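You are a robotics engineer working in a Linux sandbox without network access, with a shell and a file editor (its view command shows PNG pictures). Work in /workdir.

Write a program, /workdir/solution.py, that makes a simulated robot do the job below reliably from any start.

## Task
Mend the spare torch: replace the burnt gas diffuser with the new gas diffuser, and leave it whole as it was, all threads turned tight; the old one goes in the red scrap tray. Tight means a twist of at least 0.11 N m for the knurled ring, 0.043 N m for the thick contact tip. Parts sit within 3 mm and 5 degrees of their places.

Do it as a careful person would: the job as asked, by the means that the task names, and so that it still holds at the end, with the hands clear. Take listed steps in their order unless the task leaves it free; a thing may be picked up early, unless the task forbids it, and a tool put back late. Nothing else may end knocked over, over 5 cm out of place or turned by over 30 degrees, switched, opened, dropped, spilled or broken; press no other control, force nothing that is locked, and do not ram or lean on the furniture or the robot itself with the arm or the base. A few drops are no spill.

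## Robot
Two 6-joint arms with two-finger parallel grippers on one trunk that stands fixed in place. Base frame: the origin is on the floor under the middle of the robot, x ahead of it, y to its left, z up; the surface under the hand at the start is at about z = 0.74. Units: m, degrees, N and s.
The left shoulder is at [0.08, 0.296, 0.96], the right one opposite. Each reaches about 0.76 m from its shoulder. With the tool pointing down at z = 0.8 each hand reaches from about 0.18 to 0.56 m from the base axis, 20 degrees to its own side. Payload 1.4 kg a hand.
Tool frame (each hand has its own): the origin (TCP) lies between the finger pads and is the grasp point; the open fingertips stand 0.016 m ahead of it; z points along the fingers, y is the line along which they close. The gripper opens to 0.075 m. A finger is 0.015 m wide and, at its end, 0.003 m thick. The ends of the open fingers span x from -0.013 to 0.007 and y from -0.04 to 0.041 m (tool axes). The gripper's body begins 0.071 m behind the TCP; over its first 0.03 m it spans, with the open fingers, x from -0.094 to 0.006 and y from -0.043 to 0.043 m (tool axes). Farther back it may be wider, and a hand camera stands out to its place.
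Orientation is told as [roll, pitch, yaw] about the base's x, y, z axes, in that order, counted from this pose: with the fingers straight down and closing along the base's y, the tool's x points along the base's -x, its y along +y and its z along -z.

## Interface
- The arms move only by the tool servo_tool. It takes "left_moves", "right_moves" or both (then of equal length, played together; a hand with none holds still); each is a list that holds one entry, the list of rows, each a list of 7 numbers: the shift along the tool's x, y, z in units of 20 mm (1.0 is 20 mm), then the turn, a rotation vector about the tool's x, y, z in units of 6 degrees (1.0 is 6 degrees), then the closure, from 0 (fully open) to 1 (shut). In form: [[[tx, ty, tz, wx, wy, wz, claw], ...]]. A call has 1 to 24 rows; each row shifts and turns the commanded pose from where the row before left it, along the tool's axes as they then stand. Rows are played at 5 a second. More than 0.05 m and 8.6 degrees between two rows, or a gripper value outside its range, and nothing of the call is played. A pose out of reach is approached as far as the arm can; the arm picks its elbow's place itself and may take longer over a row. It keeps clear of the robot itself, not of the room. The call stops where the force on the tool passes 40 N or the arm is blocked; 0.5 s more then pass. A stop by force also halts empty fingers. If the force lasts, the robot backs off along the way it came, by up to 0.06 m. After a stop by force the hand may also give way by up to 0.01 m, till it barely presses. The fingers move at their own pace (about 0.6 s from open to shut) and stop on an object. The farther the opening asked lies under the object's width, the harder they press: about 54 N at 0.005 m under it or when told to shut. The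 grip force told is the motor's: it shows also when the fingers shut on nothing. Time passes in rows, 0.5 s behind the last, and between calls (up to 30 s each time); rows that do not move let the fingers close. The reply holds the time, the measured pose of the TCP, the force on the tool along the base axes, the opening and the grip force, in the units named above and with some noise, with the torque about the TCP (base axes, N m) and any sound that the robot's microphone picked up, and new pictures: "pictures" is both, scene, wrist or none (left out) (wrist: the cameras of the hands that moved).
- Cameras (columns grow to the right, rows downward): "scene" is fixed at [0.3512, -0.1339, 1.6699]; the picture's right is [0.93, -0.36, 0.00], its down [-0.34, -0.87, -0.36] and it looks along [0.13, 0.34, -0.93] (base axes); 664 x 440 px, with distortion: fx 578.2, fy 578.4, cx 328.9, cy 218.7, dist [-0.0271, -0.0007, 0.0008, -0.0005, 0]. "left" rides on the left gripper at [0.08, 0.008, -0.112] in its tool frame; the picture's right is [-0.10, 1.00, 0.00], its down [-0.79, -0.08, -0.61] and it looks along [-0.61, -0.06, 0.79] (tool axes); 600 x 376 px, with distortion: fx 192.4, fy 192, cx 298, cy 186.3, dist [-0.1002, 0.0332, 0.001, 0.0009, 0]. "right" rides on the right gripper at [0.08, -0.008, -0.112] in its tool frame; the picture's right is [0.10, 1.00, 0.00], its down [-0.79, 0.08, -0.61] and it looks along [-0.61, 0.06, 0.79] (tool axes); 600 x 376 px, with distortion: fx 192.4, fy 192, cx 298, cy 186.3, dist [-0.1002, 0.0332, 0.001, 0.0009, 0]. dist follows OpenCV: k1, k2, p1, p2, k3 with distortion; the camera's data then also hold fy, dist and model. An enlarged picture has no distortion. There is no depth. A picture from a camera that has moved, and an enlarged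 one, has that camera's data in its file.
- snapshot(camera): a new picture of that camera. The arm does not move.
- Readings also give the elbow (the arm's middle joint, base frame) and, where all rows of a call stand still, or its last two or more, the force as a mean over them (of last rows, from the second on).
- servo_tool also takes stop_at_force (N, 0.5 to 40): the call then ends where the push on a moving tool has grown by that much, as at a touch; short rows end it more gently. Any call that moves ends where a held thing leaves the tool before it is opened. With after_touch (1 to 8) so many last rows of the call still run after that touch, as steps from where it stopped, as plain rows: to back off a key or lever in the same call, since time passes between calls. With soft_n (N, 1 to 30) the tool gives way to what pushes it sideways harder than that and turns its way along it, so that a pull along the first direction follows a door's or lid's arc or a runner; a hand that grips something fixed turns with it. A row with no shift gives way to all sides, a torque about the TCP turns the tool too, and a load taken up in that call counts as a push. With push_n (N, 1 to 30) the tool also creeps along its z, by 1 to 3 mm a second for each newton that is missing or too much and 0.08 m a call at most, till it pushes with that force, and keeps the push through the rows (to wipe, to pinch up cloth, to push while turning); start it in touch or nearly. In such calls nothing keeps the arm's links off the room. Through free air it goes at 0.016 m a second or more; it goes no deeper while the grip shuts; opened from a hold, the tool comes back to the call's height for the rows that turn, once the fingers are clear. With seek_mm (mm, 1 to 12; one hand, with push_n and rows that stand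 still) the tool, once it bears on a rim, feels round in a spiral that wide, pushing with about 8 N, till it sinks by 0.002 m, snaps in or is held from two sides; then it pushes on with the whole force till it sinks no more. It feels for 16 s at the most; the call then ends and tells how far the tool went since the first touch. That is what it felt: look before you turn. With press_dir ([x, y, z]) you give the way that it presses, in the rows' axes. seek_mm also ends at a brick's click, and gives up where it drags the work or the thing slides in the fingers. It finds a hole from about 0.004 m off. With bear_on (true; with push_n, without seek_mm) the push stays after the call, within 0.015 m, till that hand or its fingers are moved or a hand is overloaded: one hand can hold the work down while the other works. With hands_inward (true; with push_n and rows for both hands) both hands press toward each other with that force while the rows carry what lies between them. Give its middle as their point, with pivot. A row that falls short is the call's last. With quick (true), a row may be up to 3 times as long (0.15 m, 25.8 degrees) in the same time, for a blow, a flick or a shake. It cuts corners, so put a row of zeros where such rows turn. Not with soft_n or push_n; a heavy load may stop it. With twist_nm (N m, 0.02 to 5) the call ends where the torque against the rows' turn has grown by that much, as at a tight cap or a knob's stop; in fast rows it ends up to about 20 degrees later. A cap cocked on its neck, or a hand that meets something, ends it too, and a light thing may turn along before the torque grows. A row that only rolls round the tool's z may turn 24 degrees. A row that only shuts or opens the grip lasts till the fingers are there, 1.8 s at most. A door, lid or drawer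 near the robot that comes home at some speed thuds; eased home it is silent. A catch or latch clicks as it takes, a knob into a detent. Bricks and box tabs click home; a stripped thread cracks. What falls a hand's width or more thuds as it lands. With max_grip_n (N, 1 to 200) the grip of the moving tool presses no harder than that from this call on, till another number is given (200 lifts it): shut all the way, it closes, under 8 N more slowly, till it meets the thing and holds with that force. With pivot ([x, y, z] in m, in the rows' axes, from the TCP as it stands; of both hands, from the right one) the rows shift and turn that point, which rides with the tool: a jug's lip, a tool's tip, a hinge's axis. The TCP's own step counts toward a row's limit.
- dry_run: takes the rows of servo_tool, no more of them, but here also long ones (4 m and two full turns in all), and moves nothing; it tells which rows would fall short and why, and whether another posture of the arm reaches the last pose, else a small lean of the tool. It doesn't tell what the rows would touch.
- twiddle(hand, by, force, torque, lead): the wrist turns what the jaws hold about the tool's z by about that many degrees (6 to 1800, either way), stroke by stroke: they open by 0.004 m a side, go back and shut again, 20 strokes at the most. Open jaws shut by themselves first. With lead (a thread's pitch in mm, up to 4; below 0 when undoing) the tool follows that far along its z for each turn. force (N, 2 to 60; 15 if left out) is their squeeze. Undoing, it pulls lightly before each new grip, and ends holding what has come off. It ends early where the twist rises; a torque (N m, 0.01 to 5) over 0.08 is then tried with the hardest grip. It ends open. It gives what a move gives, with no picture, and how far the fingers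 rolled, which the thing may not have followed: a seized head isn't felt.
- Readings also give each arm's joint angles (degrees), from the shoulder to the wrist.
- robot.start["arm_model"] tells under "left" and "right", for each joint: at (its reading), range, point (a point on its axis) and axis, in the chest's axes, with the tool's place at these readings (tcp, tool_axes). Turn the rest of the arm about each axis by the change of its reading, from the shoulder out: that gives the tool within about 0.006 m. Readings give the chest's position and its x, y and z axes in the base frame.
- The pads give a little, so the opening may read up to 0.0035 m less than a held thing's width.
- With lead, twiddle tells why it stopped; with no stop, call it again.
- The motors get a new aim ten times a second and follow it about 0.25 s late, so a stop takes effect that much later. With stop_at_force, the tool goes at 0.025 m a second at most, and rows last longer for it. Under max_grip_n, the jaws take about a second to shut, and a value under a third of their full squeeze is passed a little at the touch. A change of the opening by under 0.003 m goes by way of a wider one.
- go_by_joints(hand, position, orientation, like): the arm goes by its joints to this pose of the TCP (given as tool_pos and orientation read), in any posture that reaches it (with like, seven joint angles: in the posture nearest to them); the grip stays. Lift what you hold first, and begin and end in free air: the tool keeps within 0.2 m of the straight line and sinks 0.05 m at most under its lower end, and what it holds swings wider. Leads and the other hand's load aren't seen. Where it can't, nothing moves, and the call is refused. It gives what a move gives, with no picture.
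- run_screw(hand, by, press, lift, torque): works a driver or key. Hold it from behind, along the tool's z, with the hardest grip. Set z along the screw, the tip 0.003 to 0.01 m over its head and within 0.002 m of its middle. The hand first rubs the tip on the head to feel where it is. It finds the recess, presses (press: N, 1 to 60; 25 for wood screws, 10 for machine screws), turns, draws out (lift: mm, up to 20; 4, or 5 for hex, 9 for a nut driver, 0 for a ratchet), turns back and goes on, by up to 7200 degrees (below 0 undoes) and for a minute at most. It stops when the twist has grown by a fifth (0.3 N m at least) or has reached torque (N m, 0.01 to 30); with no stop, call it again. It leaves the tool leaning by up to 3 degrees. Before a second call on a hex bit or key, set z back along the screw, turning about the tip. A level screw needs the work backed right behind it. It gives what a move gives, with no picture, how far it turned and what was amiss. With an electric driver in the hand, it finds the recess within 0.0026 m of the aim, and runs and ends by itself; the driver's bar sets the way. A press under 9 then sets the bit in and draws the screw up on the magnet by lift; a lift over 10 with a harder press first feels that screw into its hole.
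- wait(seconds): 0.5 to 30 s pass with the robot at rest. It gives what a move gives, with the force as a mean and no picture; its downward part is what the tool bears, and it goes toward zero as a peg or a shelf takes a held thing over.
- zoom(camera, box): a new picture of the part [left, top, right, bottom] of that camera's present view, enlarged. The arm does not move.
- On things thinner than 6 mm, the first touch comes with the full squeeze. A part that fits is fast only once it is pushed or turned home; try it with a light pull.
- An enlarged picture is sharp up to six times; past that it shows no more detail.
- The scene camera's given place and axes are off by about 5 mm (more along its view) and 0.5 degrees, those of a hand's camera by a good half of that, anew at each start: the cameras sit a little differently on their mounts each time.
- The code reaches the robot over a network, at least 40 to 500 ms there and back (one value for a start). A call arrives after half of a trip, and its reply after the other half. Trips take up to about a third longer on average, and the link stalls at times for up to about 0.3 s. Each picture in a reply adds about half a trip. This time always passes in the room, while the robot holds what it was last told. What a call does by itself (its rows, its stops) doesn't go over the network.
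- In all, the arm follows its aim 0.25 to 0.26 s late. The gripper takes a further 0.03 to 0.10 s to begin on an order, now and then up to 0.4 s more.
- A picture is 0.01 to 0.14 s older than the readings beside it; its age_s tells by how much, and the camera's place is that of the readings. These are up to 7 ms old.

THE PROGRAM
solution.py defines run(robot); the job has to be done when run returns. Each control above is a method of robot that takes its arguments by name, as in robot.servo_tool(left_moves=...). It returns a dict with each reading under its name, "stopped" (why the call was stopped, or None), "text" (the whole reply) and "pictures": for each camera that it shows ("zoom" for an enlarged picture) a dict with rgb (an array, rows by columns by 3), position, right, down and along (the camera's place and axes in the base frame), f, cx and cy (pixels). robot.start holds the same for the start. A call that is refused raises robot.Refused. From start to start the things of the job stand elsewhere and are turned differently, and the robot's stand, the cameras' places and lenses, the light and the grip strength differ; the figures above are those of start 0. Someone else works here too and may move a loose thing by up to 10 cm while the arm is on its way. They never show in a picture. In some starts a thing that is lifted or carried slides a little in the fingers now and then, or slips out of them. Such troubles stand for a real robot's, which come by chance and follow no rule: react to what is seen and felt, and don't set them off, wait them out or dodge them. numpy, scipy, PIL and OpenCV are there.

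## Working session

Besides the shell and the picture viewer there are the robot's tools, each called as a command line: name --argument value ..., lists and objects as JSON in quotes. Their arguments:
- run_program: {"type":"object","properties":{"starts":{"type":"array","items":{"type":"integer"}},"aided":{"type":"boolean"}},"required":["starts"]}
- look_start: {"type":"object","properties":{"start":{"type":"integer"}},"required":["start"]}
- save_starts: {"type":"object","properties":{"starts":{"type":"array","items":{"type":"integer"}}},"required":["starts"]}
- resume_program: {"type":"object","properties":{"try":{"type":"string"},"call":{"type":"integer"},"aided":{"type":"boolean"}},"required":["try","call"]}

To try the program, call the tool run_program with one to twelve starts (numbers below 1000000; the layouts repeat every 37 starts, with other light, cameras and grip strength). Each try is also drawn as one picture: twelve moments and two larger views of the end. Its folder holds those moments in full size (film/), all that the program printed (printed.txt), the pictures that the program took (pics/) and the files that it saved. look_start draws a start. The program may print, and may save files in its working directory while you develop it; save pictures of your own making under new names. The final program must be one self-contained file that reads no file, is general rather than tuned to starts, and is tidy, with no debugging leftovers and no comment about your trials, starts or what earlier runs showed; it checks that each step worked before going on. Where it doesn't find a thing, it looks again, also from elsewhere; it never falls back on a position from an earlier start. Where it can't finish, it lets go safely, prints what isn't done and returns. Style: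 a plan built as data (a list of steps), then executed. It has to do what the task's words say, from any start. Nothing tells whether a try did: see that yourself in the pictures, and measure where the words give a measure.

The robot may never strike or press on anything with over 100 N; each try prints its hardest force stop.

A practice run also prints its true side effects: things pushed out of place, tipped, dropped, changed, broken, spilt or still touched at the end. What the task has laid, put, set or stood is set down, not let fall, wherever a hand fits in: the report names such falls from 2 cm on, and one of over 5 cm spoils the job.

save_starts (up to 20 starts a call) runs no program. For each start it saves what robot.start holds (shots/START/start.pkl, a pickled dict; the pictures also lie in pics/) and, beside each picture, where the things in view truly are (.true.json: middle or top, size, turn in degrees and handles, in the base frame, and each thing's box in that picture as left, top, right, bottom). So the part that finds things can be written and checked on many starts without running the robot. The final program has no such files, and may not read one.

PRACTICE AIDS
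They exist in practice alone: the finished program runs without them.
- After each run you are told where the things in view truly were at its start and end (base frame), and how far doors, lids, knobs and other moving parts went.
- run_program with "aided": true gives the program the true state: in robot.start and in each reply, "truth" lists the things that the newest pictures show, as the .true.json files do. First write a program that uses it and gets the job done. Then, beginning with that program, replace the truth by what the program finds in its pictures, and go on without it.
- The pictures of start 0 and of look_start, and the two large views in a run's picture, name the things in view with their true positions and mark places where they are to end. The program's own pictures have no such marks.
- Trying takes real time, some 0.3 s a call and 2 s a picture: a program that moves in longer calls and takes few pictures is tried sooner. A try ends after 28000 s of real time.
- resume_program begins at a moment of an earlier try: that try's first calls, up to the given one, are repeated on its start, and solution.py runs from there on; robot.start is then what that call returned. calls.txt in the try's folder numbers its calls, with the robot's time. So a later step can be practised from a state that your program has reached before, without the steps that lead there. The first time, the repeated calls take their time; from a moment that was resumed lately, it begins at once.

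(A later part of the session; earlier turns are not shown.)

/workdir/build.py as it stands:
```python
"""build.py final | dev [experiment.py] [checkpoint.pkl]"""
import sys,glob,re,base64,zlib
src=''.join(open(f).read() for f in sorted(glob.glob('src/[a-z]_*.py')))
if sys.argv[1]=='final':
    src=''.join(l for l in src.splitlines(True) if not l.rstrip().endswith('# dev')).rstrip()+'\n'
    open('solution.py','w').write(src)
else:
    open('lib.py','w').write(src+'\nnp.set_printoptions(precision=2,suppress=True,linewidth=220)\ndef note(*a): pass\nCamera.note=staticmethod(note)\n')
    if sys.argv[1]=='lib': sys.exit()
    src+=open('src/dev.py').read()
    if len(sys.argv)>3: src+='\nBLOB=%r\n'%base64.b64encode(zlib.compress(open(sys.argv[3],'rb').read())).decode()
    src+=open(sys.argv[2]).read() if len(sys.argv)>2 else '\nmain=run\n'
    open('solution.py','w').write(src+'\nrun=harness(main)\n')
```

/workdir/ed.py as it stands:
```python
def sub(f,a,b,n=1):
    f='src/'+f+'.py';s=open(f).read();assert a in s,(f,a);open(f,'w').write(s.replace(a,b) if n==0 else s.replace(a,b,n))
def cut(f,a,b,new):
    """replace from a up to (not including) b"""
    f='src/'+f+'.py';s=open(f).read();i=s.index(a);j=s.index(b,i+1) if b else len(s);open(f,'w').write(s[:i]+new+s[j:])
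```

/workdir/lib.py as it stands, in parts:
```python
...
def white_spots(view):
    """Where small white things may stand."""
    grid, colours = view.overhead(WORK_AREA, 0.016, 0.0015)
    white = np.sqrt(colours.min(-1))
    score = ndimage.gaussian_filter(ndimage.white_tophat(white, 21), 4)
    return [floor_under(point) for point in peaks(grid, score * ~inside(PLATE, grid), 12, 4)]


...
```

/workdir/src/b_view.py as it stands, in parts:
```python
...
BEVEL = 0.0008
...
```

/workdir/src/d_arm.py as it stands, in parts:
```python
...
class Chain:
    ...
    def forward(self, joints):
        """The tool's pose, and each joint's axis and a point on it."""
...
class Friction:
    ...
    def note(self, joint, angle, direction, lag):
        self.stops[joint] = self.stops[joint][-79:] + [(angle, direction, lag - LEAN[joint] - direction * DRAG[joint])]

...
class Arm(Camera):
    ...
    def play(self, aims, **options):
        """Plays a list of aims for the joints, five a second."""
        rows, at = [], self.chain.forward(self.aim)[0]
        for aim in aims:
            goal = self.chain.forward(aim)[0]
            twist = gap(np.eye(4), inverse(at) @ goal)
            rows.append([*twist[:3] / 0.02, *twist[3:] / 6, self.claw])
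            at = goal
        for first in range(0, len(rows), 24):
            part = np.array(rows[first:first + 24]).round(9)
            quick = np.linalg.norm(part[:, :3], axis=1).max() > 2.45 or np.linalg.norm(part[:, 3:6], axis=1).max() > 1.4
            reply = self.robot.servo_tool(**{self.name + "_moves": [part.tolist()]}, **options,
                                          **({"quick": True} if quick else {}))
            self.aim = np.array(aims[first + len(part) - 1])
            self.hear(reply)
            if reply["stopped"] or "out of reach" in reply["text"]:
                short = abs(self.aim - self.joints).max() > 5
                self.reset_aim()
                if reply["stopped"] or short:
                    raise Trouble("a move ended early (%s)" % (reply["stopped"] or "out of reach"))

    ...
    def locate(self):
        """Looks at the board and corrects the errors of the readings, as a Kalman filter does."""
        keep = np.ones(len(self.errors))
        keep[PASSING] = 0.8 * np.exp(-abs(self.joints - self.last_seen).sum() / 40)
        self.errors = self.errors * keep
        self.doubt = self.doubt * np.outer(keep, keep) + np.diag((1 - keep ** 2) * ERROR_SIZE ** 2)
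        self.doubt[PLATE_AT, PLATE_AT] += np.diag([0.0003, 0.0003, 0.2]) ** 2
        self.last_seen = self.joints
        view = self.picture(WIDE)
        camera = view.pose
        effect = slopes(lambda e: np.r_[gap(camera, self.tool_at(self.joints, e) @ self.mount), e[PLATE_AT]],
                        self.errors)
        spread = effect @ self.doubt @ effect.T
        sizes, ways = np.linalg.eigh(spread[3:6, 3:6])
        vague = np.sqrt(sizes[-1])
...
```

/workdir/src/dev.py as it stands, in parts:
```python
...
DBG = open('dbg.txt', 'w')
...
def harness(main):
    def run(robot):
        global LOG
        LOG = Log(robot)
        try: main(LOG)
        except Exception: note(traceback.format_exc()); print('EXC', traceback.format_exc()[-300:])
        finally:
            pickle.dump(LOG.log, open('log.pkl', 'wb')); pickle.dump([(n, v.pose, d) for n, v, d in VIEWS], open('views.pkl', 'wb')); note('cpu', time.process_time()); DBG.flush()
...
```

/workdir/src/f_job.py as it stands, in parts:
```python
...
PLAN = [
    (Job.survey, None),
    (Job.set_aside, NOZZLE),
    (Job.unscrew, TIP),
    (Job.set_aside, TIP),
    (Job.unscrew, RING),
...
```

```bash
        self.approach(self.on_stem(part.seat + PITCH * np.clip(turns_out, 0, part.turns)), (2.0, 2.0, 1.3))
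        self.shut(part.force)
        self.part = part
        self.feel()

    def comes_off(self):
        """Pulls lightly at the part, and tells whether it came up."""
        return self.heave(0.008) > 0.003

    def unscrew(self):
        for stroke in range(1, 15):
            self.spin(SWEEP)
            turns = stroke * 2 * SWEEP / 360
            if turns > self.part.turns - 1 and self.comes_off():
                return
            self.regrip(-SWEEP, turns)
        raise Trouble("the %s does not come off its thread" % self.part.name)

    def start_thread(self):
        """Turns the part into its thread under a light push from the shoulder."""
        push = np.eye(6)[SHOULDER] * (DRAG[SHOULDER] + 0.6)
        for _ in range(3):
            self.spin(-SWEEP, swing=10, extra=push)
            if not self.comes_off():
                return
            self.spin(SWEEP)
            self.enter(self.on_stem(STEM_TOP), self.part.ledges[-1, 1])
            self.set_down(self.on_stem(self.part.seat + PITCH * self.part.turns))
        raise Trouble("the %s does not take its thread" % self.part.name)

    def tighten(self):
        """Screws the part in, in short steps, until the wrist feels its twist on top of the running torque."""
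        part, torques, turns = self.part, [0.05] * 4, 0.0
        while turns < part.turns + 2:
            if self.turn <= -SWEEP:
                self.regrip(SWEEP, part.turns - turns)
            step = min(4 if torques[-1] - np.median(torques) > 0.04 else 15, self.turn + SWEEP + 4)
            self.spin(self.turn - step, swing=8, hold=0)
            turns += step / 360
            torques.append(self.reply[self.name + "_ft_torque"][2])
            if min(torques[-2:]) - np.median(torques) >= part.twist:
                self.note("tight", turns, np.median(torques), torques[-8:])  # dev
                return
        raise Trouble("the %s does not get tight" % part.name)

    def press_home(self):
        """Presses the part down, harder each time, until it snaps in."""
        for depth in np.arange(0.012, 0.055, 0.007):
            self.slide(self.on_stem(self.part.seat - depth), stride=0.006)
            if "snap" in self.reply["text"] or self.foot[2] < self.part.seat + 0.001:
                return
E
cat > src/f_job.py <<'E'


# ---------------------------------------------------------------- the job

HOLE = np.array([-0.0173, 0.1356, 0.012])
FIXTURES = [Block(0.068, 0, 0.12, 0.31, 0), Block(0.01, 0, 0.055, 0.07, PLATE_TOP), Block(0, 0, 0.015, 0.015, STEM_TOP),
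            Block(0.085, 0, 0.07, 0.03, 0.055), Block(*HOLE[:2], 0.018, 0.018, HOLE[2]),
            Block(-0.015, 0.204, 0.005, 0.005, 0.02), Block(-0.016, -0.123, 0.005, 0.005, 0.02)]
RESTS = {NOZZLE: (-0.11, 0.26), RING: (-0.10, 0.14)}


class Job:
    """The state of the work: a part is in a hand, loose on the bench, or else on the torch."""

    def __init__(self, robot):
        self.robot = robot
        self.hands = [Hand(robot, "left"), Hand(robot, "right")]
        self.overview = self.tray = None
        self.loose = {}

    @property
    def main(self):
        """The hand that works at the torch."""
        return self.hands[0]

    @property
    def blocks(self):
        parts = [Block(*place[:2], part.radius, part.radius, place[2] + part.height) for part, place in self.loose.items()]
        return FIXTURES + parts + [self.tray]

    @property
    def cruise(self):
        """A height above everything on the bench."""
        held = [hand.part for hand in self.hands]
        return 0.018 + max([STEM_TOP] + [p.seat + p.height for p in (NOZZLE, TIP) if p not in [*self.loose, *held]])

    def place_of(self, part):
        return self.loose.get(part, self.main.on_stem(part.seat))

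    def free_place(self, near):
        """The nearest place on the table with room around it."""
        grid = level_grid((-0.2, -0.09, -0.3, 0.3), TABLE, 0.01)
        grid = grid[distances(grid, self.blocks[2:]) > 0.06]
        return grid[np.linalg.norm(grid[:, :2] - near, axis=1).argmin()]

    # -- looking

    def survey(self, _):
        for hand in self.hands:
            hand.park()
        self.overview = Overview(self.robot)
        for hand in self.hands:
            hand.base = inverse(self.overview.bench)
        self.hands.sort(key=lambda hand: np.linalg.norm(hand.shoulder))
        self.look_around()

    def look_around(self):
        for hand in self.hands:
            if not hand.parked:
                hand.park()
        view = self.overview.picture_of(level_grid(WORK_AREA, 0.0, 0.05))
        self.tray = find_tray(view)
        self.main.note("tray", np.array(self.tray) * [1e3, 1e3, 1e3, 1e3, 1e3, 1])  # dev
        for place in white_spots(view):
            try:
                self.loose[NEW] = self.overview.spot(NEW, place, 0.007)
                return
            except Lost:
                pass
        raise Lost("the new diffuser is not to be seen")

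    # -- taking and putting

    def go(self, hand, place):
        """Takes the foot of what a hand holds or aims at to a place, with the other hand out of the way."""
        for other in self.hands:
            if other is not hand and not other.parked:
                other.park()
        if not hand.calibrated:
            hand.calibrate()
        hand.travel(hand.holding(place), self.cruise)
        return hand.locate()

    def take(self, hand, part, grip, turn):
        """Grips a part where it stands."""
        hand.grip, hand.turn = grip, turn
        top = self.place_of(part)[2] + part.height
        clear = UP * (max(top, 0 if part in self.loose else STEM_TOP) + 0.012 - part.hold)
        self.go(hand, self.place_of(part) * [1, 1, 0] + clear)
        hand.open(part.width + GAPE)
        seen = hand.spot(part, self.place_of(part), 0.008 if part in self.loose else 0.003)
        place = seen if part in self.loose else self.place_of(part)
        hand.settle(hand.holding(place * [1, 1, 0] + clear), (2.5, 2.5, 4), 2)
        hand.move(hand.holding(place + 0.003 * UP), stride=0.008)
        hand.approach(place)
        hand.grasp(part, place)

    def lift(self, hand):
        """Draws what the hand grips straight up, until it is free."""
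        part = hand.part
        place = self.loose.pop(part, None)
        hand.slide(hand.on_stem(self.cruise - 0.006) if place is None else place + 0.018 * UP)
        hand.locate()
        hand.inspect()

    def fetch(self, part, goal, hands):
        """Has one of some hands hold a part free, with a grip that will serve at a goal."""
        for hand in hands:
            if hand.part is part:
                return hand
        for hand in hands if part in self.loose else [self.main]:
            places = [self.place_of(part), goal] + [hand.on_stem(STEM_TOP)] * (part not in self.loose)
            merit, grip = hand.best_grip(part, places, self.blocks)
            hand.note("fetch", hand.name, part.name, merit, angles(grip))  # dev
            if merit > -2:
                self.take(hand, part, grip, hand.best_turn(part, grip, places[0], self.blocks)[1])
                self.lift(hand)
                return hand
        between = self.free_place(np.mean([hand.shoulder[:2] for hand in self.hands], 0) + [0.3, 0])
        if np.linalg.norm(goal - between) < 0.05 or np.linalg.norm(self.place_of(part) - between) < 0.05:
            raise Trouble("no hand can get at the %s" % part.name)
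        self.put(part, between)
        return self.fetch(part, goal, hands)

    def carry(self, part, goal, hands):
        """Brings a part over a goal. Returns the hand, and what it sees from there."""
        hand = self.fetch(part, goal, hands)
        hand.turn = hand.best_turn(part, hand.grip, goal, self.blocks)[1]
        view = self.go(hand, goal + 0.016 * UP)
        hand.inspect()
        return hand, view

    def leave(self, hand, loose):
        """Lets the part go, lifts the hand off it and looks where it stands."""
        part, place = hand.part, hand.foot
        hand.release()
        if loose:
            self.loose[part] = place
        hand.move(hand.holding(place + UP * (part.height - part.hold + 0.008)), stride=0.008)
        hand.locate()

    def put(self, part, place):
        hand, _ = self.carry(part, place, self.hands)
        if place is HOLE:
            hand.enter(HOLE, 0.001)
            place = HOLE - 0.008 * UP
        hand.set_down(place)
        self.leave(hand, loose=True)
        self.loose[part] = hand.spot(part, np.r_[self.loose[part][:2], place[2]], 0.004)

    def check_seated(self, part):
        self.leave(self.main, loose=False)
        height = self.main.spot(part, self.place_of(part), 0.0008, 0.004)[2]
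        if abs(height - part.seat) > 0.0028:
            print("the %s is %.1f mm off its seat" % (part.name, (height - part.seat) / MM))

    # -- the steps

    def set_aside(self, part):
        side = np.sign(self.main.shoulder[1])
        self.put(part, HOLE if part is TIP else self.free_place(np.multiply(RESTS[part], [1, side])))

    def unscrew(self, part):
        if self.main.part is not part:
            self.take(self.main, part, pose(-part.hold * UP), -SWEEP)
        self.main.unscrew()
        self.lift(self.main)

    def scrap(self, part):
        for _ in range(3):
            aimed = np.array([self.tray.x, self.tray.y, self.tray.top])
            hand, view = self.carry(part, aimed, self.hands)
            self.tray = find_tray(view)
            hand.note("tray", np.array(self.tray) * [1e3, 1e3, 1e3, 1e3, 1e3, 1])  # dev
            if np.hypot(*(aimed[:2] - self.tray[:2])) < 0.018:
                hand.set_down(np.r_[aimed[:2], 0.006])
                self.leave(hand, loose=True)
                return
        raise Trouble("the tray does not stay in its place")

    def fit(self, part):
        hand = self.fetch(part, self.main.on_stem(STEM_TOP), [self.main])
        hand.turn = 0
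        self.go(hand, hand.on_stem(self.cruise))
        hand.inspect()
        for height, play in part.ledges:
            hand.enter(hand.on_stem(height), play)
        hand.set_down(hand.on_stem(part.seat + PITCH * part.turns))
        if part.turns:
            hand.start_thread()
        elif part is NOZZLE:
            hand.press_home()
        if not part.turns:
            self.check_seated(part)

    def tighten(self, part):
        if self.main.part is not part:
            self.take(self.main, part, pose(-part.hold * UP), SWEEP)
        self.main.tighten()
        self.check_seated(part)

    def stand_clear(self, _):
        for hand in self.hands:
            hand.park()


PLAN = [
    (Job.survey, None),
    (Job.set_aside, NOZZLE),
    (Job.unscrew, TIP),
    (Job.set_aside, TIP),
    (Job.unscrew, RING),
    (Job.set_aside, RING),
    (Job.scrap, BURNT),
    (Job.fit, NEW),
    (Job.fit, RING),
    (Job.tighten, RING),
    (Job.fit, TIP),
    (Job.tighten, TIP),
    (Job.fit, NOZZLE),
    (Job.stand_clear, None),
]


def run(robot):
    job, first = Job(robot), 0
    job, first = restore(BLOB) if "BLOB" in globals() else (job, 0)  # dev
    for number, (action, part) in list(enumerate(PLAN))[first:]:
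        checkpoint("s%d" % number, (job, number))  # dev
        note("STEP", number, action.__name__, part and part.name)  # dev
        action(job, part)
E
python3 - <<'E'
from ed import *
sub('dev',"        if isinstance(o, Log): return 'robot'","        if isinstance(o, Log): return 'robot'\n        if isinstance(o, np.ndarray) and o.size > 1e5: return 'cls:None'")
E
python3 build.py lib; cat > tmp/a6.py <<'E'
import sys,time;sys.path.insert(0,'.')
from rv import *
Camera.note=staticmethod(print)
class R:
    def __init__(s,d): s.d=d;s.start=dict(pictures=dict(scene=load(d+'/pics/003_scene.png')));s.k=0
    def zoom(s,**k):
        s.k+=1;return dict(pictures=dict(zoom=load(s.d+'/pics/'+['003_scene','004_zoom','005_zoom'][min(s.k,3)-1]+'.png')))
for d in sorted(glob.glob('runs/015*')):
    log=pickle.load(open(d+'/log.pkl','rb'));T={t['name']:t for l in log for t in l[2].get('truth') or []};o=np.array(T['copper nozzle']['centre'])*[1,1,0]+[0,0,.75]
    t=time.time();print(d,o)
    try: ov=Overview(R(d))
    except Trouble as e: print(e);continue
    v=ov.picture((0,0,1,1));tr=find_tray(v);W=white_spots(v)
    print('  tray err',(np.array(tr[:2])-(T['red scrap tray']['centre']-o)[:2])*1e3,(tr.yaw+90*(tr.half_y>tr.half_x)-T['red scrap tray']['yaw'])%180,'true new',(T['new gas diffuser']['centre']-o)*1e3)
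    try: ov.spot(NEW,W[0],.007)
    except Trouble as e: print(e)
E
python3 tmp/a6.py
```

```text
runs/015_start38 [0.45 0.1  0.75]
overview 0.7496657 [0.45 0.1  0.75] [ 0. -0.  0.] [202 114] [-0.   -0.    0.    0.38 -0.25 -0.31  0.   -0.   -0.08]
  tray err [-0. -1.] 0.0 true new [-73. -48.   1.]
spot scene new diffuser [-69. -45. -10.] [-73.97 -47.64 -10.  ] 0.8907103825136612
runs/015_start39 [0.5  0.05 0.75]
overview 0.7452038 [0.5  0.06 0.75] [ 0. -0.  0.] [208 113] [-0.   -0.    0.   -0.01 -0.08  0.22  0.   -0.   -0.02]
  tray err [-1.  1.] 0.0 true new [  64. -121.   11.]
spot scene new diffuser [  60. -120.    0.] [  62.74 -120.68    0.  ] 0.8297872340425532
runs/015_start40 [0.45 0.1  0.75]
the board is not to be seen
runs/015_start42 [0.45 0.1  0.75]
overview 0.7875993 [0.45 0.1  0.75] [ 0. -0.  0.] [220 113] [-0.   -0.   -0.    0.19 -0.23  0.25  0.    0.    0.  ]
  tray err [-0. -1.] 0.0 true new [  22. -104.   11.]
spot scene new diffuser [-27. 126.   0.] [-27. 126.   0.] 0.0
the new diffuser does not stand where it should
runs/015_start43 [0.45 0.1  0.75]
overview 0.76385295 [0.45 0.11 0.75] [ 0. -0.  0.] [219  94] [-0.    0.   -0.01 -0.24 -0.23  0.27  0.    0.    0.21]
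  tray err [-0.61 -1.38] 0.6075057983398438 true new [ -87. -146.    1.]
spot scene new diffuser [-27.  124.5   0. ] [-27.  124.5   0. ] 0.0
the new diffuser does not stand where it should
runs/015_start44 [0.5  0.05 0.75]
overview 0.75756913 [0.51 0.06 0.75] [ 0. -0.  0.] [220 113] [ 0.    0.01  0.   -0.23 -0.07  0.29  0.   -0.    0.15]
  tray err [-1.91 -1.8 ] 1.619654655456543 true new [-105. -127.    1.]
spot scene new diffuser [-25.5 123.    0. ] [-25.5 123.    0. ] 0.0
the new diffuser does not stand where it should
runs/015_start45 [0.45 0.1  0.75]
overview 0.7598527 [0.45 0.11 0.75] [ 0. -0.  0.] [220 114] [-0.    0.   -0.   -0.01 -0.05 -0.09  0.   -0.    0.12]
  tray err [-3.83 -1.21] 1.3639276027679443 true new [-112. -140.    1.]
spot scene new diffuser [-27.  124.5   0. ] [-27.  124.5   0. ] 0.0
the new diffuser does not stand where it should
runs/015_start46 [0.45 0.15 0.75]
overview 0.7837514 [0.46 0.17 0.75] [ 0. -0.  0.] [205 113] [ 0.    0.01 -0.   -0.31 -0.03  0.43  0.   -0.   -0.  ]
  tray err [-0.2 -1.6] 179.56505012512207 true new [  -9. -100.   11.]
spot scene new diffuser [-27. 126.   0.] [-27. 126.   0.] 0.0
the new diffuser does not stand where it should
runs/015_start48 [0.45 0.1  0.75]
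overview 0.7915894 [0.46 0.1  0.75] [ 0. -0.  0.] [205 113] [ 0.   -0.    0.01  0.23  0.02 -0.44  0.    0.    0.1 ]
  tray err [-1.93 -1.31] 1.9065074920654297 true new [  4. -95.  11.]
spot scene new diffuser [  0.  -91.5   0. ] [  3.29 -95.98  -0.  ] 0.8797814207650273
runs/015_start50 [0.45 0.1  0.75]
overview 0.77555305 [0.46 0.11 0.75] [ 0. -0.  0.] [202 116] [-0.    0.    0.01 -0.01  0.02 -0.32  0.   -0.    0.14]
  tray err [-1.08 -3.35] 0.7842979431152344 true new [  45. -200.   11.]
spot scene new diffuser [-24.  124.5   0. ] [-24.  124.5   0. ] 0.0
the new diffuser does not stand where it should
runs/015_start52 [0.5  0.2  0.75]
overview 0.7534756 [0.51 0.21 0.75] [ 0. -0.  0.] [220 114] [-0.    0.    0.    0.18  0.02 -0.27  0.   -0.    0.08]
  tray err [-3.  0.] 0.0 true new [-84.  26.   1.]
spot scene new diffuser [-25.5 124.5   0. ] [-25.5 124.5   0. ] 0.0
the new diffuser does not stand where it should
runs/015_start54 [0.5  0.2  0.75]
overview 0.7489396 [0.51 0.21 0.75] [ 0. -0.  0.] [219 109] [ 0.01  0.   -0.   -0.39  0.22  0.91  0.   -0.    0.07]
  tray err [-2.72 -1.1 ] 179.775146484375 true new [-82. -27.   1.]
spot scene new diffuser [-81. -30. -10.] [-82.87 -28.87 -10.  ] 0.8688524590163934
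```

```bash
cd /workdir && python3 - <<'E'
from ed import *
sub('c_parts','''    white = np.sqrt(colours.min(-1))
    score = ndimage.gaussian_filter(ndimage.white_tophat(white, 21), 4)
''','''    white = np.uint8(colours.min(-1))
    score = ndimage.gaussian_filter(np.maximum(white * 1.0 - cv2.medianBlur(white, 31) - 20, 0), 4)
''')
E
python3 build.py lib; python3 tmp/a6.py | grep -A1 "true new" | grep -v "^--" | sed 's/.*true new/true/' | paste - - | cut -c1-150; python3 build.py dev
```

```text
true [-73. -48.   1.]	spot scene new diffuser [-72.  -46.5 -10. ] [-73.97 -47.64 -10.  ] 0.8907103825136612
true [  64. -121.   11.]	spot scene new diffuser [  63.  -121.5    0. ] [  62.74 -120.68    0.  ] 0.8297872340425532
true [  22. -104.   11.]	spot scene new diffuser [  22.5 -102.     0. ] [  21.46 -104.72   -0.  ] 0.8342541436464088
true [ -87. -146.    1.]	spot scene new diffuser [ -88.5 -147.   -10. ] [ -87.97 -147.24  -10.  ] 0.8469945355191257
true [-105. -127.    1.]	spot scene new diffuser [-105. -129.  -10.] [-104.85 -128.17  -10.  ] 0.8579234972677595
true [-112. -140.    1.]	spot scene new diffuser [-112.5 -141.   -10. ] [-111.92 -140.95  -10.  ] 0.9180327868852459
true [  -9. -100.   11.]	spot scene new diffuser [  -9.  -100.5    0. ] [  -9.84 -101.61   -0.  ] 0.8415300546448088
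true [  4. -95.  11.]	spot scene new diffuser [  4.5 -93.    0. ] [  3.29 -95.98  -0.  ] 0.8797814207650273
true [  45. -200.   11.]	spot scene new diffuser [  45. -201.    0.] [  44.89 -201.34   -0.  ] 0.8524590163934426
true [-84.  26.   1.]	spot scene new diffuser [-82.5  24.  -10. ] [-83.98  24.94 -10.  ] 0.8342541436464088
true [-82. -27.   1.]	spot scene new diffuser [-82.5 -28.5 -10. ] [-82.87 -28.87 -10.  ] 0.8688524590163934
```

run_program --starts '[0,2,6]' --aided true

```text
start 0: the program ran to its end; ended at 120 s after 74 calls; force stops 0; side effects: tn tip is still touched; picture: runs/016_start0/film.png
truly, at the start (base frame, m): new gas diffuser middle [0.417, 0.049, 0.761], turned 120.0 degrees; thick contact tip middle [0.452, 0.2, 0.852], turned -90.0 degrees; copper nozzle middle [0.452, 0.2, 0.831], turned -90.0 degrees; scrap top [0.52, 0.057, 0.754], turned 3.0 degrees; spare torch neck middle [0.505, 0.2, 0.795], turned -90.0 degrees; torch parts board middle [0.52, 0.2, 0.751], turned -90.0 degrees; red scrap tray middle [0.52, 0.057, 0.762], turned 3.0 degrees
truly, at the end (base frame, m): new gas diffuser middle [0.417, 0.049, 0.761], turned 120.0 degrees; knurled ring middle [0.452, 0.2, 0.831], turned -90.0 degrees; thick contact tip middle [0.452, 0.2, 0.852], turned -90.0 degrees; copper nozzle middle [0.342, 0.459, 0.783], turned -57.0 degrees; burnt gas diffuser middle [0.452, 0.2, 0.814], turned -90.0 degrees; scrap top [0.52, 0.057, 0.754], turned 3.0 degrees; spare torch neck middle [0.505, 0.2, 0.795], turned -90.0 degrees; torch parts board middle [0.52, 0.2, 0.751], turned -90.0 degrees; red scrap tray middle [0.52, 0.057, 0.762], turned 3.0 degrees; torch leaflet middle [0.792, 0.152, 0.873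], turned -84.0 degrees
EXC _s', s.t); s.npic += len(r.get('pictures', {}))
           ~~~~~~~~~~~~^^
Refused: row 1 steps farther than a row can; nothing moved

start 2: the program ran to its end; ended at 113 s after 64 calls; force stops 0; side effects: tn tip is still touched; picture: runs/016_start2/film.png
truly, at the start (base frame, m): new gas diffuser middle [0.566, -0.071, 0.761], turned -139.0 degrees; thick contact tip middle [0.502, 0.05, 0.852], turned -90.0 degrees; copper nozzle middle [0.502, 0.05, 0.831], turned -90.0 degrees; scrap top [0.51, -0.185, 0.754], turned -90.0 degrees; spare torch neck middle [0.555, 0.05, 0.795], turned -90.0 degrees; red scrap tray middle [0.51, -0.185, 0.762], turned -90.0 degrees; torch parts board middle [0.57, 0.05, 0.751], turned -90.0 degrees
truly, at the end (base frame, m): new gas diffuser middle [0.566, -0.071, 0.761], turned -139.0 degrees; knurled ring middle [0.502, 0.05, 0.831], turned -90.0 degrees; thick contact tip middle [0.502, 0.05, 0.852], turned -90.0 degrees; copper nozzle middle [0.393, 0.309, 0.783], turned -89.0 degrees; burnt gas diffuser middle [0.502, 0.05, 0.814], turned -90.0 degrees; scrap top [0.51, -0.185, 0.754], turned -90.0 degrees; spare torch neck middle [0.554, 0.05, 0.795], turned -90.0 degrees; torch parts board middle [0.57, 0.05, 0.751], turned -90.0 degrees; red scrap tray middle [0.51, -0.185, 0.762], turned -90.0 degrees; torch leaflet middle [0.836, 0.113, 0.873], turned -92.0 degrees
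EXC _s', s.t); s.npic += len(r.get('pictures', {}))
           ~~~~~~~~~~~~^^
Refused: row 1 steps farther than a row can; nothing moved

start 6: the program ran to its end; ended at 100 s after 67 calls; force stops 0; side effects: tn tip is still touched; picture: runs/016_start6/film.png
truly, at the start (base frame, m): new gas diffuser middle [0.365, -0.046, 0.751], turned -126.0 degrees; thick contact tip middle [0.452, 0.1, 0.852], turned -90.0 degrees; copper nozzle middle [0.452, 0.1, 0.831], turned -90.0 degrees; scrap top [0.511, -0.076, 0.754], turned 76.0 degrees; spare torch neck middle [0.505, 0.1, 0.795], turned -90.0 degrees; torch parts board middle [0.52, 0.1, 0.751], turned -90.0 degrees; red scrap tray middle [0.511, -0.076, 0.762], turned 76.0 degrees
truly, at the end (base frame, m): new gas diffuser middle [0.365, -0.046, 0.751], turned -126.0 degrees; knurled ring middle [0.452, 0.1, 0.831], turned -90.0 degrees; thick contact tip middle [0.452, 0.1, 0.852], turned -90.0 degrees; copper nozzle middle [0.34, 0.359, 0.783], turned -81.0 degrees; burnt gas diffuser middle [0.452, 0.1, 0.814], turned -90.0 degrees; scrap top [0.511, -0.076, 0.754], turned 76.0 degrees; spare torch neck middle [0.505, 0.1, 0.795], turned -90.0 degrees; torch parts board middle [0.52, 0.1, 0.751], turned -90.0 degrees; red scrap tray middle [0.511, -0.076, 0.762], turned 76.0 degrees; torch leaflet middle [0.767, 0.165, 0.873], turned -87.0 degrees
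EXC _s', s.t); s.npic += len(r.get('pictures', {}))
           ~~~~~~~~~~~~^^
Refused: row 1 steps farther than a row can; nothing moved
```

```bash
cd /workdir
sed -i "s/src+=open(sys.argv\[2\]).read() if len(sys.argv)>2 else/src+=open(sys.argv[2]).read() if len(sys.argv)>2 and sys.argv[2]!='-' else/" build.py; cut -c1-200 runs/016_start2/dbg.txt | head -64
```

```text
#0 p0 0s CHECKPOINT s0 call 1
#0 p0 0s STEP 0 survey None
#3 p1 4s overview 0.76 [0.5 0.05 0.75] [0. -0. 0.] [220 112] [0.01 0. -0.01 0.04 0.21 -0.04 0. -0. -0.06]
#4 p2 4s tray [6. -235. 56. 46. 28. 90.]
#5 p3 4s spot scene new diffuser [61.5 -121.5 0. ] [63.82 -121.57 0. ] 0.832
#5 p3 4s CHECKPOINT s1 call 6
#5 p3 4s STEP 1 set_aside nozzle
#5 p3 4s fetch left nozzle 6.23 [0. 8. 0.]
#9 p4 14s mount [-5.41 -0.21 1.49 -0.13 0.04 0.01]
#10 p5 14s locate [154 24] [2.8 3.96 -0.12 -1.69 -0.09 -0.27 -0.15 0.43 0.11] [0. 0. 0.]
#14 p6 25s locate [155 77] [0.51 0.06 0.25 0.01 0.15 -0.07 -0.25 -0.37 -0.1 ] [-0.15 0.43 0.11]
#18 p7 33s locate [110 70] [0.31 -0.36 0.13 -0.08 -0.17 0.08 0.22 0.09 -0.07] [-0.4 0.06 0.01]
#18 p7 33s errors [-0.27 -0.03 -0.14 -0.36 -1.62 -0.56 0. 1.39 -0.07 3.99 10.07 -0. -0. -0.01 -0.01 -0.05 -0. 0.04 0. 0. 0. -0.06 -0.8 0.17 -0. 0. -0.06]
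#21 p8 38s locate [155 77] [0.26 0.17 -0.13 -0.01 -0.01 -0.06 -0.11 -0.03 0.01] [-0.18 0.15 -0.06]
#23 p9 40s spot left nozzle [-0.3 0.12 38. ] [0.14 0.46 38.01] 0.657
#25 p10 44s locate [123 73] [-0.44 0.12 -0. -0.02 0.06 -0.04 -0.11 -0.01 0.01] [-0.3 0.12 -0.05]
#29 p11 53s locate [115 70] [-0.14 0.26 0. 0.02 0.07 0.06 -0.04 -0.18 0. ] [-0.4 0.1 -0.04]
#29 p11 53s approached [-0.3 0.12 38. ] [-0.2 0.7 58.3 -0.1 -8. 0.1] foot [-0.17 0.76 38.3 ] [-2. 1.7 0.7] -0.02 45.9 0.1
#32 p12 56s locate [119 73] [0.08 0.13 0.17 -0.02 -0. 0.01 -0.08 -0.01 -0.02] [-0.45 -0.08 -0.04]
#32 p12 56s grasped [-0.3 0. 58.1 -0.1 -8. -0.1] foot [-0.3 0.12 38. ] [-0.2 -0.2 -0. ] 0.02 28.4 32.3
#33 p12 62s !! servo_tool None ['heard: pop']
#34 p12 64s slid [-0.53 -0.09 133. ] [-0.9 2.1 145. -0.1 -6.9 0.3] foot [-1.28 2.31 124.88] [-2.3 1.5 -1.8] 0.02 28.4 32.2
#35 p13 64s locate [157 77] [-0.43 -0.42 -0.12 0.03 0.02 -0.1 0.08 0.41 -0.02] [-0.53 -0.09 -0.06]
#36 p14 64s inspect nozzle [-2.8 0.1 -19.9 0. 8. 0.1] [-2.7 0.1 -19.9 0. 9. 0.1] 0.571 [-1.9 0.2 -24.2 -0.1 16.9 -0.4] 0.628
#41 p15 76s locate [51 23] [-0.38 -0.09 -0.03 -0.01 0.05 -0.02 -0.04 0.02 0.02] [-0.44 0.32 -0.08]
#42 p16 76s inspect nozzle [-2.7 0.1 -19.9 0. 9. 0.1] [-2.6 0.1 -19.9 0. 8.3 0. ] 0.599 [-1.6 0.2 -24.2 -0.1 16.1 -0.4] 0.628
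#43 p16 79s slid [-110. 260. -8.] [-111.6 259.7 12. 1.3 -8.1 -0.3] foot [-111.41 259.78 -8.08] [-1.1 0.1 0.1] 0 28.4 32.1
#44 p16 81s slid [-110. 260. -14.08] [-109.9 259.5 10. 1.3 -8.5 -0.2] foot [-109.5 259.55 -10.09] [-0.8 0.4 6.3] 0 28.4 32.3
#45 p16 83s slid [-110. 260. -16.09] [-109.7 258.8 9.9 1. -8.5 -0. ] foot [-109.3 258.96 -10.18] [-1.2 -0.1 6.7] 0.01 28.4 32.1
#49 p17 89s locate [115 35] [-0.14 0.29 0.4 0.04 -0.05 0.09 -0.1 0.14 0.05] [-0.48 0.34 -0.06]
#50 p18 89s spot left nozzle [-109.3 258.96 -10. ] [-109.56 259.63 -9.98] 0.72
#50 p18 89s CHECKPOINT s2 call 51
#50 p18 89s STEP 2 unscrew contact tip
#54 p19 99s locate [86 81] [0.33 0.39 -0.12 0.04 -0.1 0.09 0.74 0.04 -0.02] [-0.58 0.48 -0.01]
#56 p20 101s spot left contact tip [0.15 0.52 83. ] [0.45 0.13 83.01] 0.702
#58 p21 104s locate [66 79] [-0.15 -0.61 -0.21 -0.05 0.02 -0.11 0.05 0.34 0. ] [0.15 0.52 -0.03]
#60 p22 108s locate [67 82] [-0.1 -0.28 0.12 0.01 0. -0.05 0.01 0.14 0.03] [0.21 0.86 -0.03]
#60 p22 108s approached [0.15 0.52 83. ] [0.1 0.4 95.6 -130.1 0.4 1.8] foot [0.46 0.22 82.63] [3.1 -2. 0.5] 0 29.7 0.2
#63 p23 112s locate [79 82] [0.24 0.13 0.32 -0.01 -0.09 0.04 0.05 -0.19 -0.01] [0.22 0.99 -0. ]
#63 p23 112s grasped [0.2 0.1 95.9 -130.1 0.4 1.8] foot [0.15 0.52 83. ] [-2.7 1.3 -0.5] 0.06 11.5 24.5
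#63 p23 112s Traceback (most recent call last): File "solution.py", line 1391, in run try: main(LOG) ~~~~^^^^^ File "solution.py", line 1337, in run action(job, part) ~~~~~~^^^^^^^^^^^ File "solution.
#63 p23 112s cpu 6.25
```

```bash
cd /workdir && python3 - <<'E'
from ed import *
sub('d_arm','''        rows, at = [], self.chain.forward(self.aim)[0]
''','''        aims = [aim for a, b in zip([self.aim, *aims], aims) for aim in np.linspace(a, b, int(abs(b - a).sum() / 24) + 2)[1:]]
        rows, at = [], self.chain.forward(self.aim)[0]
''')
sub('d_arm','np.diag([0.0003, 0.0003, 0.2])','np.diag([0.00015, 0.00015, 0.15])')
sub('dev',"except Exception: note(traceback.format_exc()); print('EXC', traceback.format_exc()[-300:])","except Exception as e: print(traceback.format_exc(), file=DBG); print('EXC', repr(e))")
E
python3 build.py dev; wc -l src/*
```

```text
   84 src/a_base.py
  204 src/b_view.py
  193 src/c_parts.py
  338 src/d_arm.py
   58 src/dev.py
  288 src/e_hand.py
  231 src/f_job.py
 1396 total
```

run_program --starts '[0,2,6]' --aided true

```text
start 0: the program ran to its end; ended at 1099 s after 727 calls; force stops 0; side effects: none; picture: runs/017_start0/film.png
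truly, at the start (base frame, m): new gas diffuser middle [0.417, 0.049, 0.761], turned 120.0 degrees; thick contact tip middle [0.452, 0.2, 0.852], turned -90.0 degrees; copper nozzle middle [0.452, 0.2, 0.831], turned -90.0 degrees; scrap top [0.52, 0.057, 0.754], turned 3.0 degrees; spare torch neck middle [0.505, 0.2, 0.795], turned -90.0 degrees; torch parts board middle [0.52, 0.2, 0.751], turned -90.0 degrees; red scrap tray middle [0.52, 0.057, 0.762], turned 3.0 degrees
truly, at the end (base frame, m): new gas diffuser middle [0.452, 0.2, 0.814], turned -170.0 degrees; thick contact tip middle [0.452, 0.2, 0.852], turned -33.0 degrees; copper nozzle middle [0.451, 0.2, 0.832], turned -100.0 degrees; burnt gas diffuser middle [0.517, 0.053, 0.765], turned -54.0 degrees; scrap top [0.52, 0.057, 0.754], turned 3.0 degrees

start 2: the program ran to its end; ended at 675 s after 329 calls; force stops 0; side effects: none; picture: runs/017_start2/film.png
truly, at the start (base frame, m): new gas diffuser middle [0.566, -0.071, 0.761], turned -139.0 degrees; thick contact tip middle [0.502, 0.05, 0.852], turned -90.0 degrees; copper nozzle middle [0.502, 0.05, 0.831], turned -90.0 degrees; scrap top [0.51, -0.185, 0.754], turned -90.0 degrees; spare torch neck middle [0.555, 0.05, 0.795], turned -90.0 degrees; red scrap tray middle [0.51, -0.185, 0.762], turned -90.0 degrees; torch parts board middle [0.57, 0.05, 0.751], turned -90.0 degrees
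truly, at the end (base frame, m): new gas diffuser middle [0.566, -0.071, 0.761], turned -139.0 degrees; knurled ring middle [0.402, 0.189, 0.746], turned -50.0 degrees; thick contact tip middle [0.486, 0.185, 0.773], turned 11.0 degrees; copper nozzle middle [0.387, 0.309, 0.783], turned -90.0 degrees; burnt gas diffuser middle [0.391, -0.048, 0.751], turned -107.0 degrees; scrap top [0.51, -0.185, 0.754], turned -90.0 degrees; spare torch neck middle [0.554, 0.05, 0.795], turned -90.0 degrees; torch parts board middle [0.57, 0.05, 0.751], turned -90.0 degrees; red scrap tray middle [0.51, -0.185, 0.762], turned -90.0 degrees
EXC Lost('the burnt diffuser does not stand where it should')

start 6: the program ran to its end; ended at 1160 s after 765 calls; force stops 0; side effects: none; picture: runs/017_start6/film.png
truly, at the start (base frame, m): new gas diffuser middle [0.365, -0.046, 0.751], turned -126.0 degrees; thick contact tip middle [0.452, 0.1, 0.852], turned -90.0 degrees; copper nozzle middle [0.452, 0.1, 0.831], turned -90.0 degrees; scrap top [0.511, -0.076, 0.754], turned 76.0 degrees; spare torch neck middle [0.505, 0.1, 0.795], turned -90.0 degrees; torch parts board middle [0.52, 0.1, 0.751], turned -90.0 degrees; red scrap tray middle [0.511, -0.076, 0.762], turned 76.0 degrees
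truly, at the end (base frame, m): new gas diffuser middle [0.451, 0.1, 0.814], turned -104.0 degrees; thick contact tip middle [0.451, 0.1, 0.852], turned 41.0 degrees; copper nozzle middle [0.451, 0.1, 0.831], turned -119.0 degrees; burnt gas diffuser middle [0.513, -0.079, 0.765], turned -104.0 degrees; scrap top [0.511, -0.076, 0.754], turned 76.0 degrees
```

```bash
cd /workdir; cat runs/017_start0/printed.txt; for s in 0 6 2; do echo == $s; grep -E "STEP|spot|tight |!!|tray|fetch|wiggled|mount|cpu" runs/017_start$s/dbg.txt | cut -c1-150; done
```

```text
== 0
#0 p0 0s STEP 0 survey None
#4 p2 4s tray [65.89 -146.55 56. 46. 28. 2.6 ]
#5 p3 4s spot scene new diffuser [-37.5 -150. 0. ] [-34.51 -151.56 -0. ] 0.934
#5 p3 4s STEP 1 set_aside nozzle
#5 p3 4s fetch left nozzle 6.52 [0. 8. 0.]
#9 p4 12s mount [1.81 -1.84 0.24 0.01 -0.07 -0.05]
#22 p9 33s spot left nozzle [-0.25 0.17 38. ] [0.37 0.67 38.01] 0.718
#31 p12 50s !! servo_tool None ['heard: pop']
#48 p18 73s spot left nozzle [-110.61 259.77 -10. ] [-113.97 256.81 -9.96] 0.709
#48 p18 73s STEP 2 unscrew contact tip
#55 p20 85s spot left contact tip [-0.13 0.3 83. ] [-0.53 -0.3 83.01] 0.741
#140 p36 253s STEP 3 set_aside contact tip
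#158 p40 292s wiggled [-18.2 136. 17.2 9.3 -1.4 -0.1] foot [-17.87 136.08 4.17] [-2.1 -0.1 0.2] 0.02 11.1 26.8
#165 p43 298s spot left contact tip [-17.47 135.92 4. ] [-18.36 135.9 4.01] 0.555
#165 p43 298s STEP 4 unscrew knurled ring
#171 p45 308s spot left knurled ring [-0.12 0.29 75. ] [-0.12 0.22 75.01] 0.488
#219 p56 397s STEP 5 set_aside knurled ring
#232 p60 415s spot left knurled ring [-99.11 141.38 -10. ] [-98.42 141.45 -9.98] 0.558
#232 p60 415s STEP 6 scrap burnt diffuser
#232 p60 415s fetch left burnt diffuser 12 [0. -0. 0.]
#238 p62 425s spot left burnt diffuser [-0.28 0.32 53. ] [0.04 0.36 53. ] 0.67
#253 p69 446s tray [68.33 -143.48 56. 46. 28. 6.91]
#259 p70 455s STEP 7 fit new diffuser
#259 p70 455s fetch left new diffuser 9.5 [0. -0. 0.]
#266 p72 467s spot left new diffuser [-34.51 -151.56 -0. ] [-35.19 -150.66 0. ] 0.562
#303 p85 522s spot left new diffuser [-0.43 0.45 53. ] [-0.4 1.05 53.59] 0.686
#303 p85 522s STEP 8 fit knurled ring
#303 p85 522s fetch left knurled ring 12 [0. -0. 0.]
#309 p87 532s spot left knurled ring [-98.42 141.45 -9.98] [-98.52 141.39 -9.97] 0.579
#342 p97 588s STEP 9 tighten knurled ring
#467 p107 738s tight 2.93 0.06 [0.07, 0.3, 0.2, 0.15, 0.1, 0.07, 0.44, 0.5]
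#472 p109 742s spot left knurled ring [-0.35 0.14 75. ] [-1.47 -0.8 76.92] 0.594
#472 p109 742s STEP 10 fit contact tip
#472 p109 742s fetch left contact tip 12 [0. -0. 0.]
#478 p111 750s spot left contact tip [-18.36 135.9 4.01] [-18.17 136.51 4.01] 0.75
#508 p121 800s STEP 11 tighten contact tip
#647 p130 974s tight 3.74 0.05 [0.05, 0.04, 0.11, 0.06, 0.11, 0.11, 0.21, 0.25]
#652 p132 978s spot left contact tip [-0.53 0.67 83. ] [-1.25 1.43 84.77] 0.806
#652 p132 978s STEP 12 fit nozzle
#652 p132 978s fetch left nozzle 10.7 [0. 8. 0.]
#658 p134 988s spot left nozzle [-113.97 256.81 -9.96] [-114.48 257.11 -9.97] 0.786
#719 p155 1089s !! servo_tool None ['heard: snap']
#724 p157 1094s spot left nozzle [-0.8 0.61 38. ] [-1.19 0.87 38.68] 0.712
#724 p157 1094s STEP 13 stand_clear None
#727 p157 1099s cpu 23.8
== 6
#0 p0 0s STEP 0 survey None
#4 p2 4s tray [57.12 -177.53 56. 46. 28. 75.96]
#5 p3 4s spot scene new diffuser [-87. -147. -10.] [-87.2 -146.61 -10. ] 0.825
#5 p3 4s STEP 1 set_aside nozzle
#5 p3 4s fetch left nozzle 5.25 [0. 8. 0.]
#9 p4 11s mount [2.7 2.92 -2.19 -0.12 0.23 -0.26]
#22 p9 31s spot left nozzle [-0.22 0.34 38. ] [0.25 1.06 38.01] 0.709
#38 p12 65s !! servo_tool None ['heard: pop']
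#54 p18 85s spot left nozzle [-110.04 259.22 -10. ] [-110. 259.39 -9.97] 0.781
#54 p18 85s STEP 2 unscrew contact tip
#60 p20 95s spot left contact tip [-0.29 0.52 83. ] [0.44 0.19 83.01] 0.778
#176 p40 318s STEP 3 set_aside contact tip
#201 p47 358s spot left contact tip [-16.81 136.06 4. ] [-16.89 135.44 4.01] 0.682
#201 p47 358s STEP 4 unscrew knurled ring
#207 p49 367s spot left knurled ring [-0.35 0.54 75. ] [-0.24 -0.21 75.01] 0.582
#268 p63 476s STEP 5 set_aside knurled ring
#280 p67 492s spot left knurled ring [-99.68 139.99 -10. ] [-98.93 139.46 -9.98] 0.612
#280 p67 492s STEP 6 scrap burnt diffuser
#280 p67 492s fetch left burnt diffuser 9.67 [0. 14. 0.]
#286 p69 502s spot left burnt diffuser [-0.53 0.72 53. ] [-0.09 0.64 53. ] 0.742
#304 p76 530s tray [60.76 -182.18 56. 46. 28. 76.87]
#311 p77 542s STEP 7 fit new diffuser
#311 p77 542s fetch left new diffuser 12 [0. -0. 0.]
#317 p79 551s spot left new diffuser [-87.2 -146.61 -10. ] [-86.87 -145.72 -10.01] 0.784
#350 p91 599s spot left new diffuser [-0.46 0.62 53. ] [-0.54 0.78 53.35] 0.746
#350 p91 599s STEP 8 fit knurled ring
#350 p91 599s fetch left knurled ring 12 [0. -0. 0.]
#356 p93 608s spot left knurled ring [-98.93 139.46 -9.98] [-98.37 140.15 -9.96] 0.64
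#408 p105 702s STEP 9 tighten knurled ring
#514 p112 831s tight 2.82 0.06 [0.07, 0.08, 0.05, 0.06, 0.09, 0.08, 0.28, 0.29]
#519 p114 835s spot left knurled ring [-0.76 0.63 75. ] [0.97 1.8 77.72] 0.756
#519 p114 835s STEP 10 fit contact tip
#519 p114 835s fetch left contact tip 12 [0. -0. 0.]
#525 p116 845s spot left contact tip [-16.89 135.44 4.01] [-16.87 135.52 4.01] 0.806
#560 p127 901s STEP 11 tighten contact tip
#691 p134 1050s tight 3.75 0.05 [0.06, 0.06, 0.1, 0.11, 0.11, 0.12, 0.14, 0.16]
#696 p136 1054s spot left contact tip [-0.84 0.75 83. ] [-0.92 1.66 84.41] 0.759
#696 p136 1054s STEP 12 fit nozzle
#696 p136 1054s fetch left nozzle 10.7 [0. 8. 0.]
#702 p138 1063s spot left nozzle [-110. 259.39 -9.97] [-110.07 259.9 -9.96] 0.821
#757 p157 1150s !! servo_tool None ['heard: snap']
#762 p159 1155s spot left nozzle [-0.89 0.89 38. ] [-0.75 1.24 38.29] 0.635
#762 p159 1155s STEP 13 stand_clear None
#765 p159 1160s cpu 25.8
== 2
#0 p0 0s STEP 0 survey None
#4 p2 4s tray [6. -235. 56. 46. 28. 90.]
#5 p3 4s spot scene new diffuser [61.5 -121.5 0. ] [63.82 -121.57 0. ] 0.832
#5 p3 4s STEP 1 set_aside nozzle
#5 p3 4s fetch left nozzle 6.23 [0. 8. 0.]
#9 p4 14s mount [-5.39 -0.21 1.52 -0.13 0.03 0.01]
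#22 p9 38s spot left nozzle [-0.29 0.15 38. ] [0.22 0.55 38. ] 0.671
#36 p12 71s !! servo_tool None ['heard: pop']
#52 p18 96s spot left nozzle [-114.75 259.46 -10. ] [-115.21 259.66 -9.97] 0.726
#52 p18 96s STEP 2 unscrew contact tip
#58 p20 109s spot left contact tip [0.04 0.23 83. ] [0.2 0.23 83.01] 0.748
#154 p38 320s STEP 3 set_aside contact tip
#175 p46 355s spot left contact tip [-16.82 135.91 4. ] [-16.76 135.73 4.01] 0.736
#175 p46 355s STEP 4 unscrew knurled ring
#181 p48 366s spot left knurled ring [-0. 0.86 75. ] [-0.07 0.3 75.01] 0.453
#263 p64 545s STEP 5 set_aside knurled ring
#276 p68 566s spot left knurled ring [-100.82 139.47 -10. ] [-99.71 139.33 -9.98] 0.582
#276 p68 566s STEP 6 scrap burnt diffuser
#276 p68 566s fetch left burnt diffuser -inf [0. -0. 0.]
#276 p68 566s fetch left burnt diffuser 11.7 [0. 2. 0.]
#282 p70 580s spot left burnt diffuser [-0.39 0.84 53. ] [0.14 0.86 52.99] 0.649
#310 p79 630s spot left burnt diffuser [-139.56 -51.16 -10. ] [-139.64 -50.81 -9.99] 0.659
#310 p79 630s fetch left burnt diffuser -inf [0. -0. 0.]
#310 p79 630s fetch right burnt diffuser 12 [0. -0. 0.]
#316 p80 647s mount [0.61 -0.32 -0.44 -0.1 -0.01 -0.02]
#329 p85 674s spot right burnt diffuser [-139.64 -50.81 -9.99] [-139.64 -50.81 -9.99] 0
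    hand = self.fetch(part, goal, hands)
  File "solution.py", line 1230, in fetch
    return self.fetch(part, goal, hands)
  File "solution.py", line 1223, in fetch
    seen = hand.spot(part, self.place_of(part), 0.008 if part in self.loose else 0.003)
  File "solution.py", line 455, in spot
#329 p85 674s cpu 22.3
```

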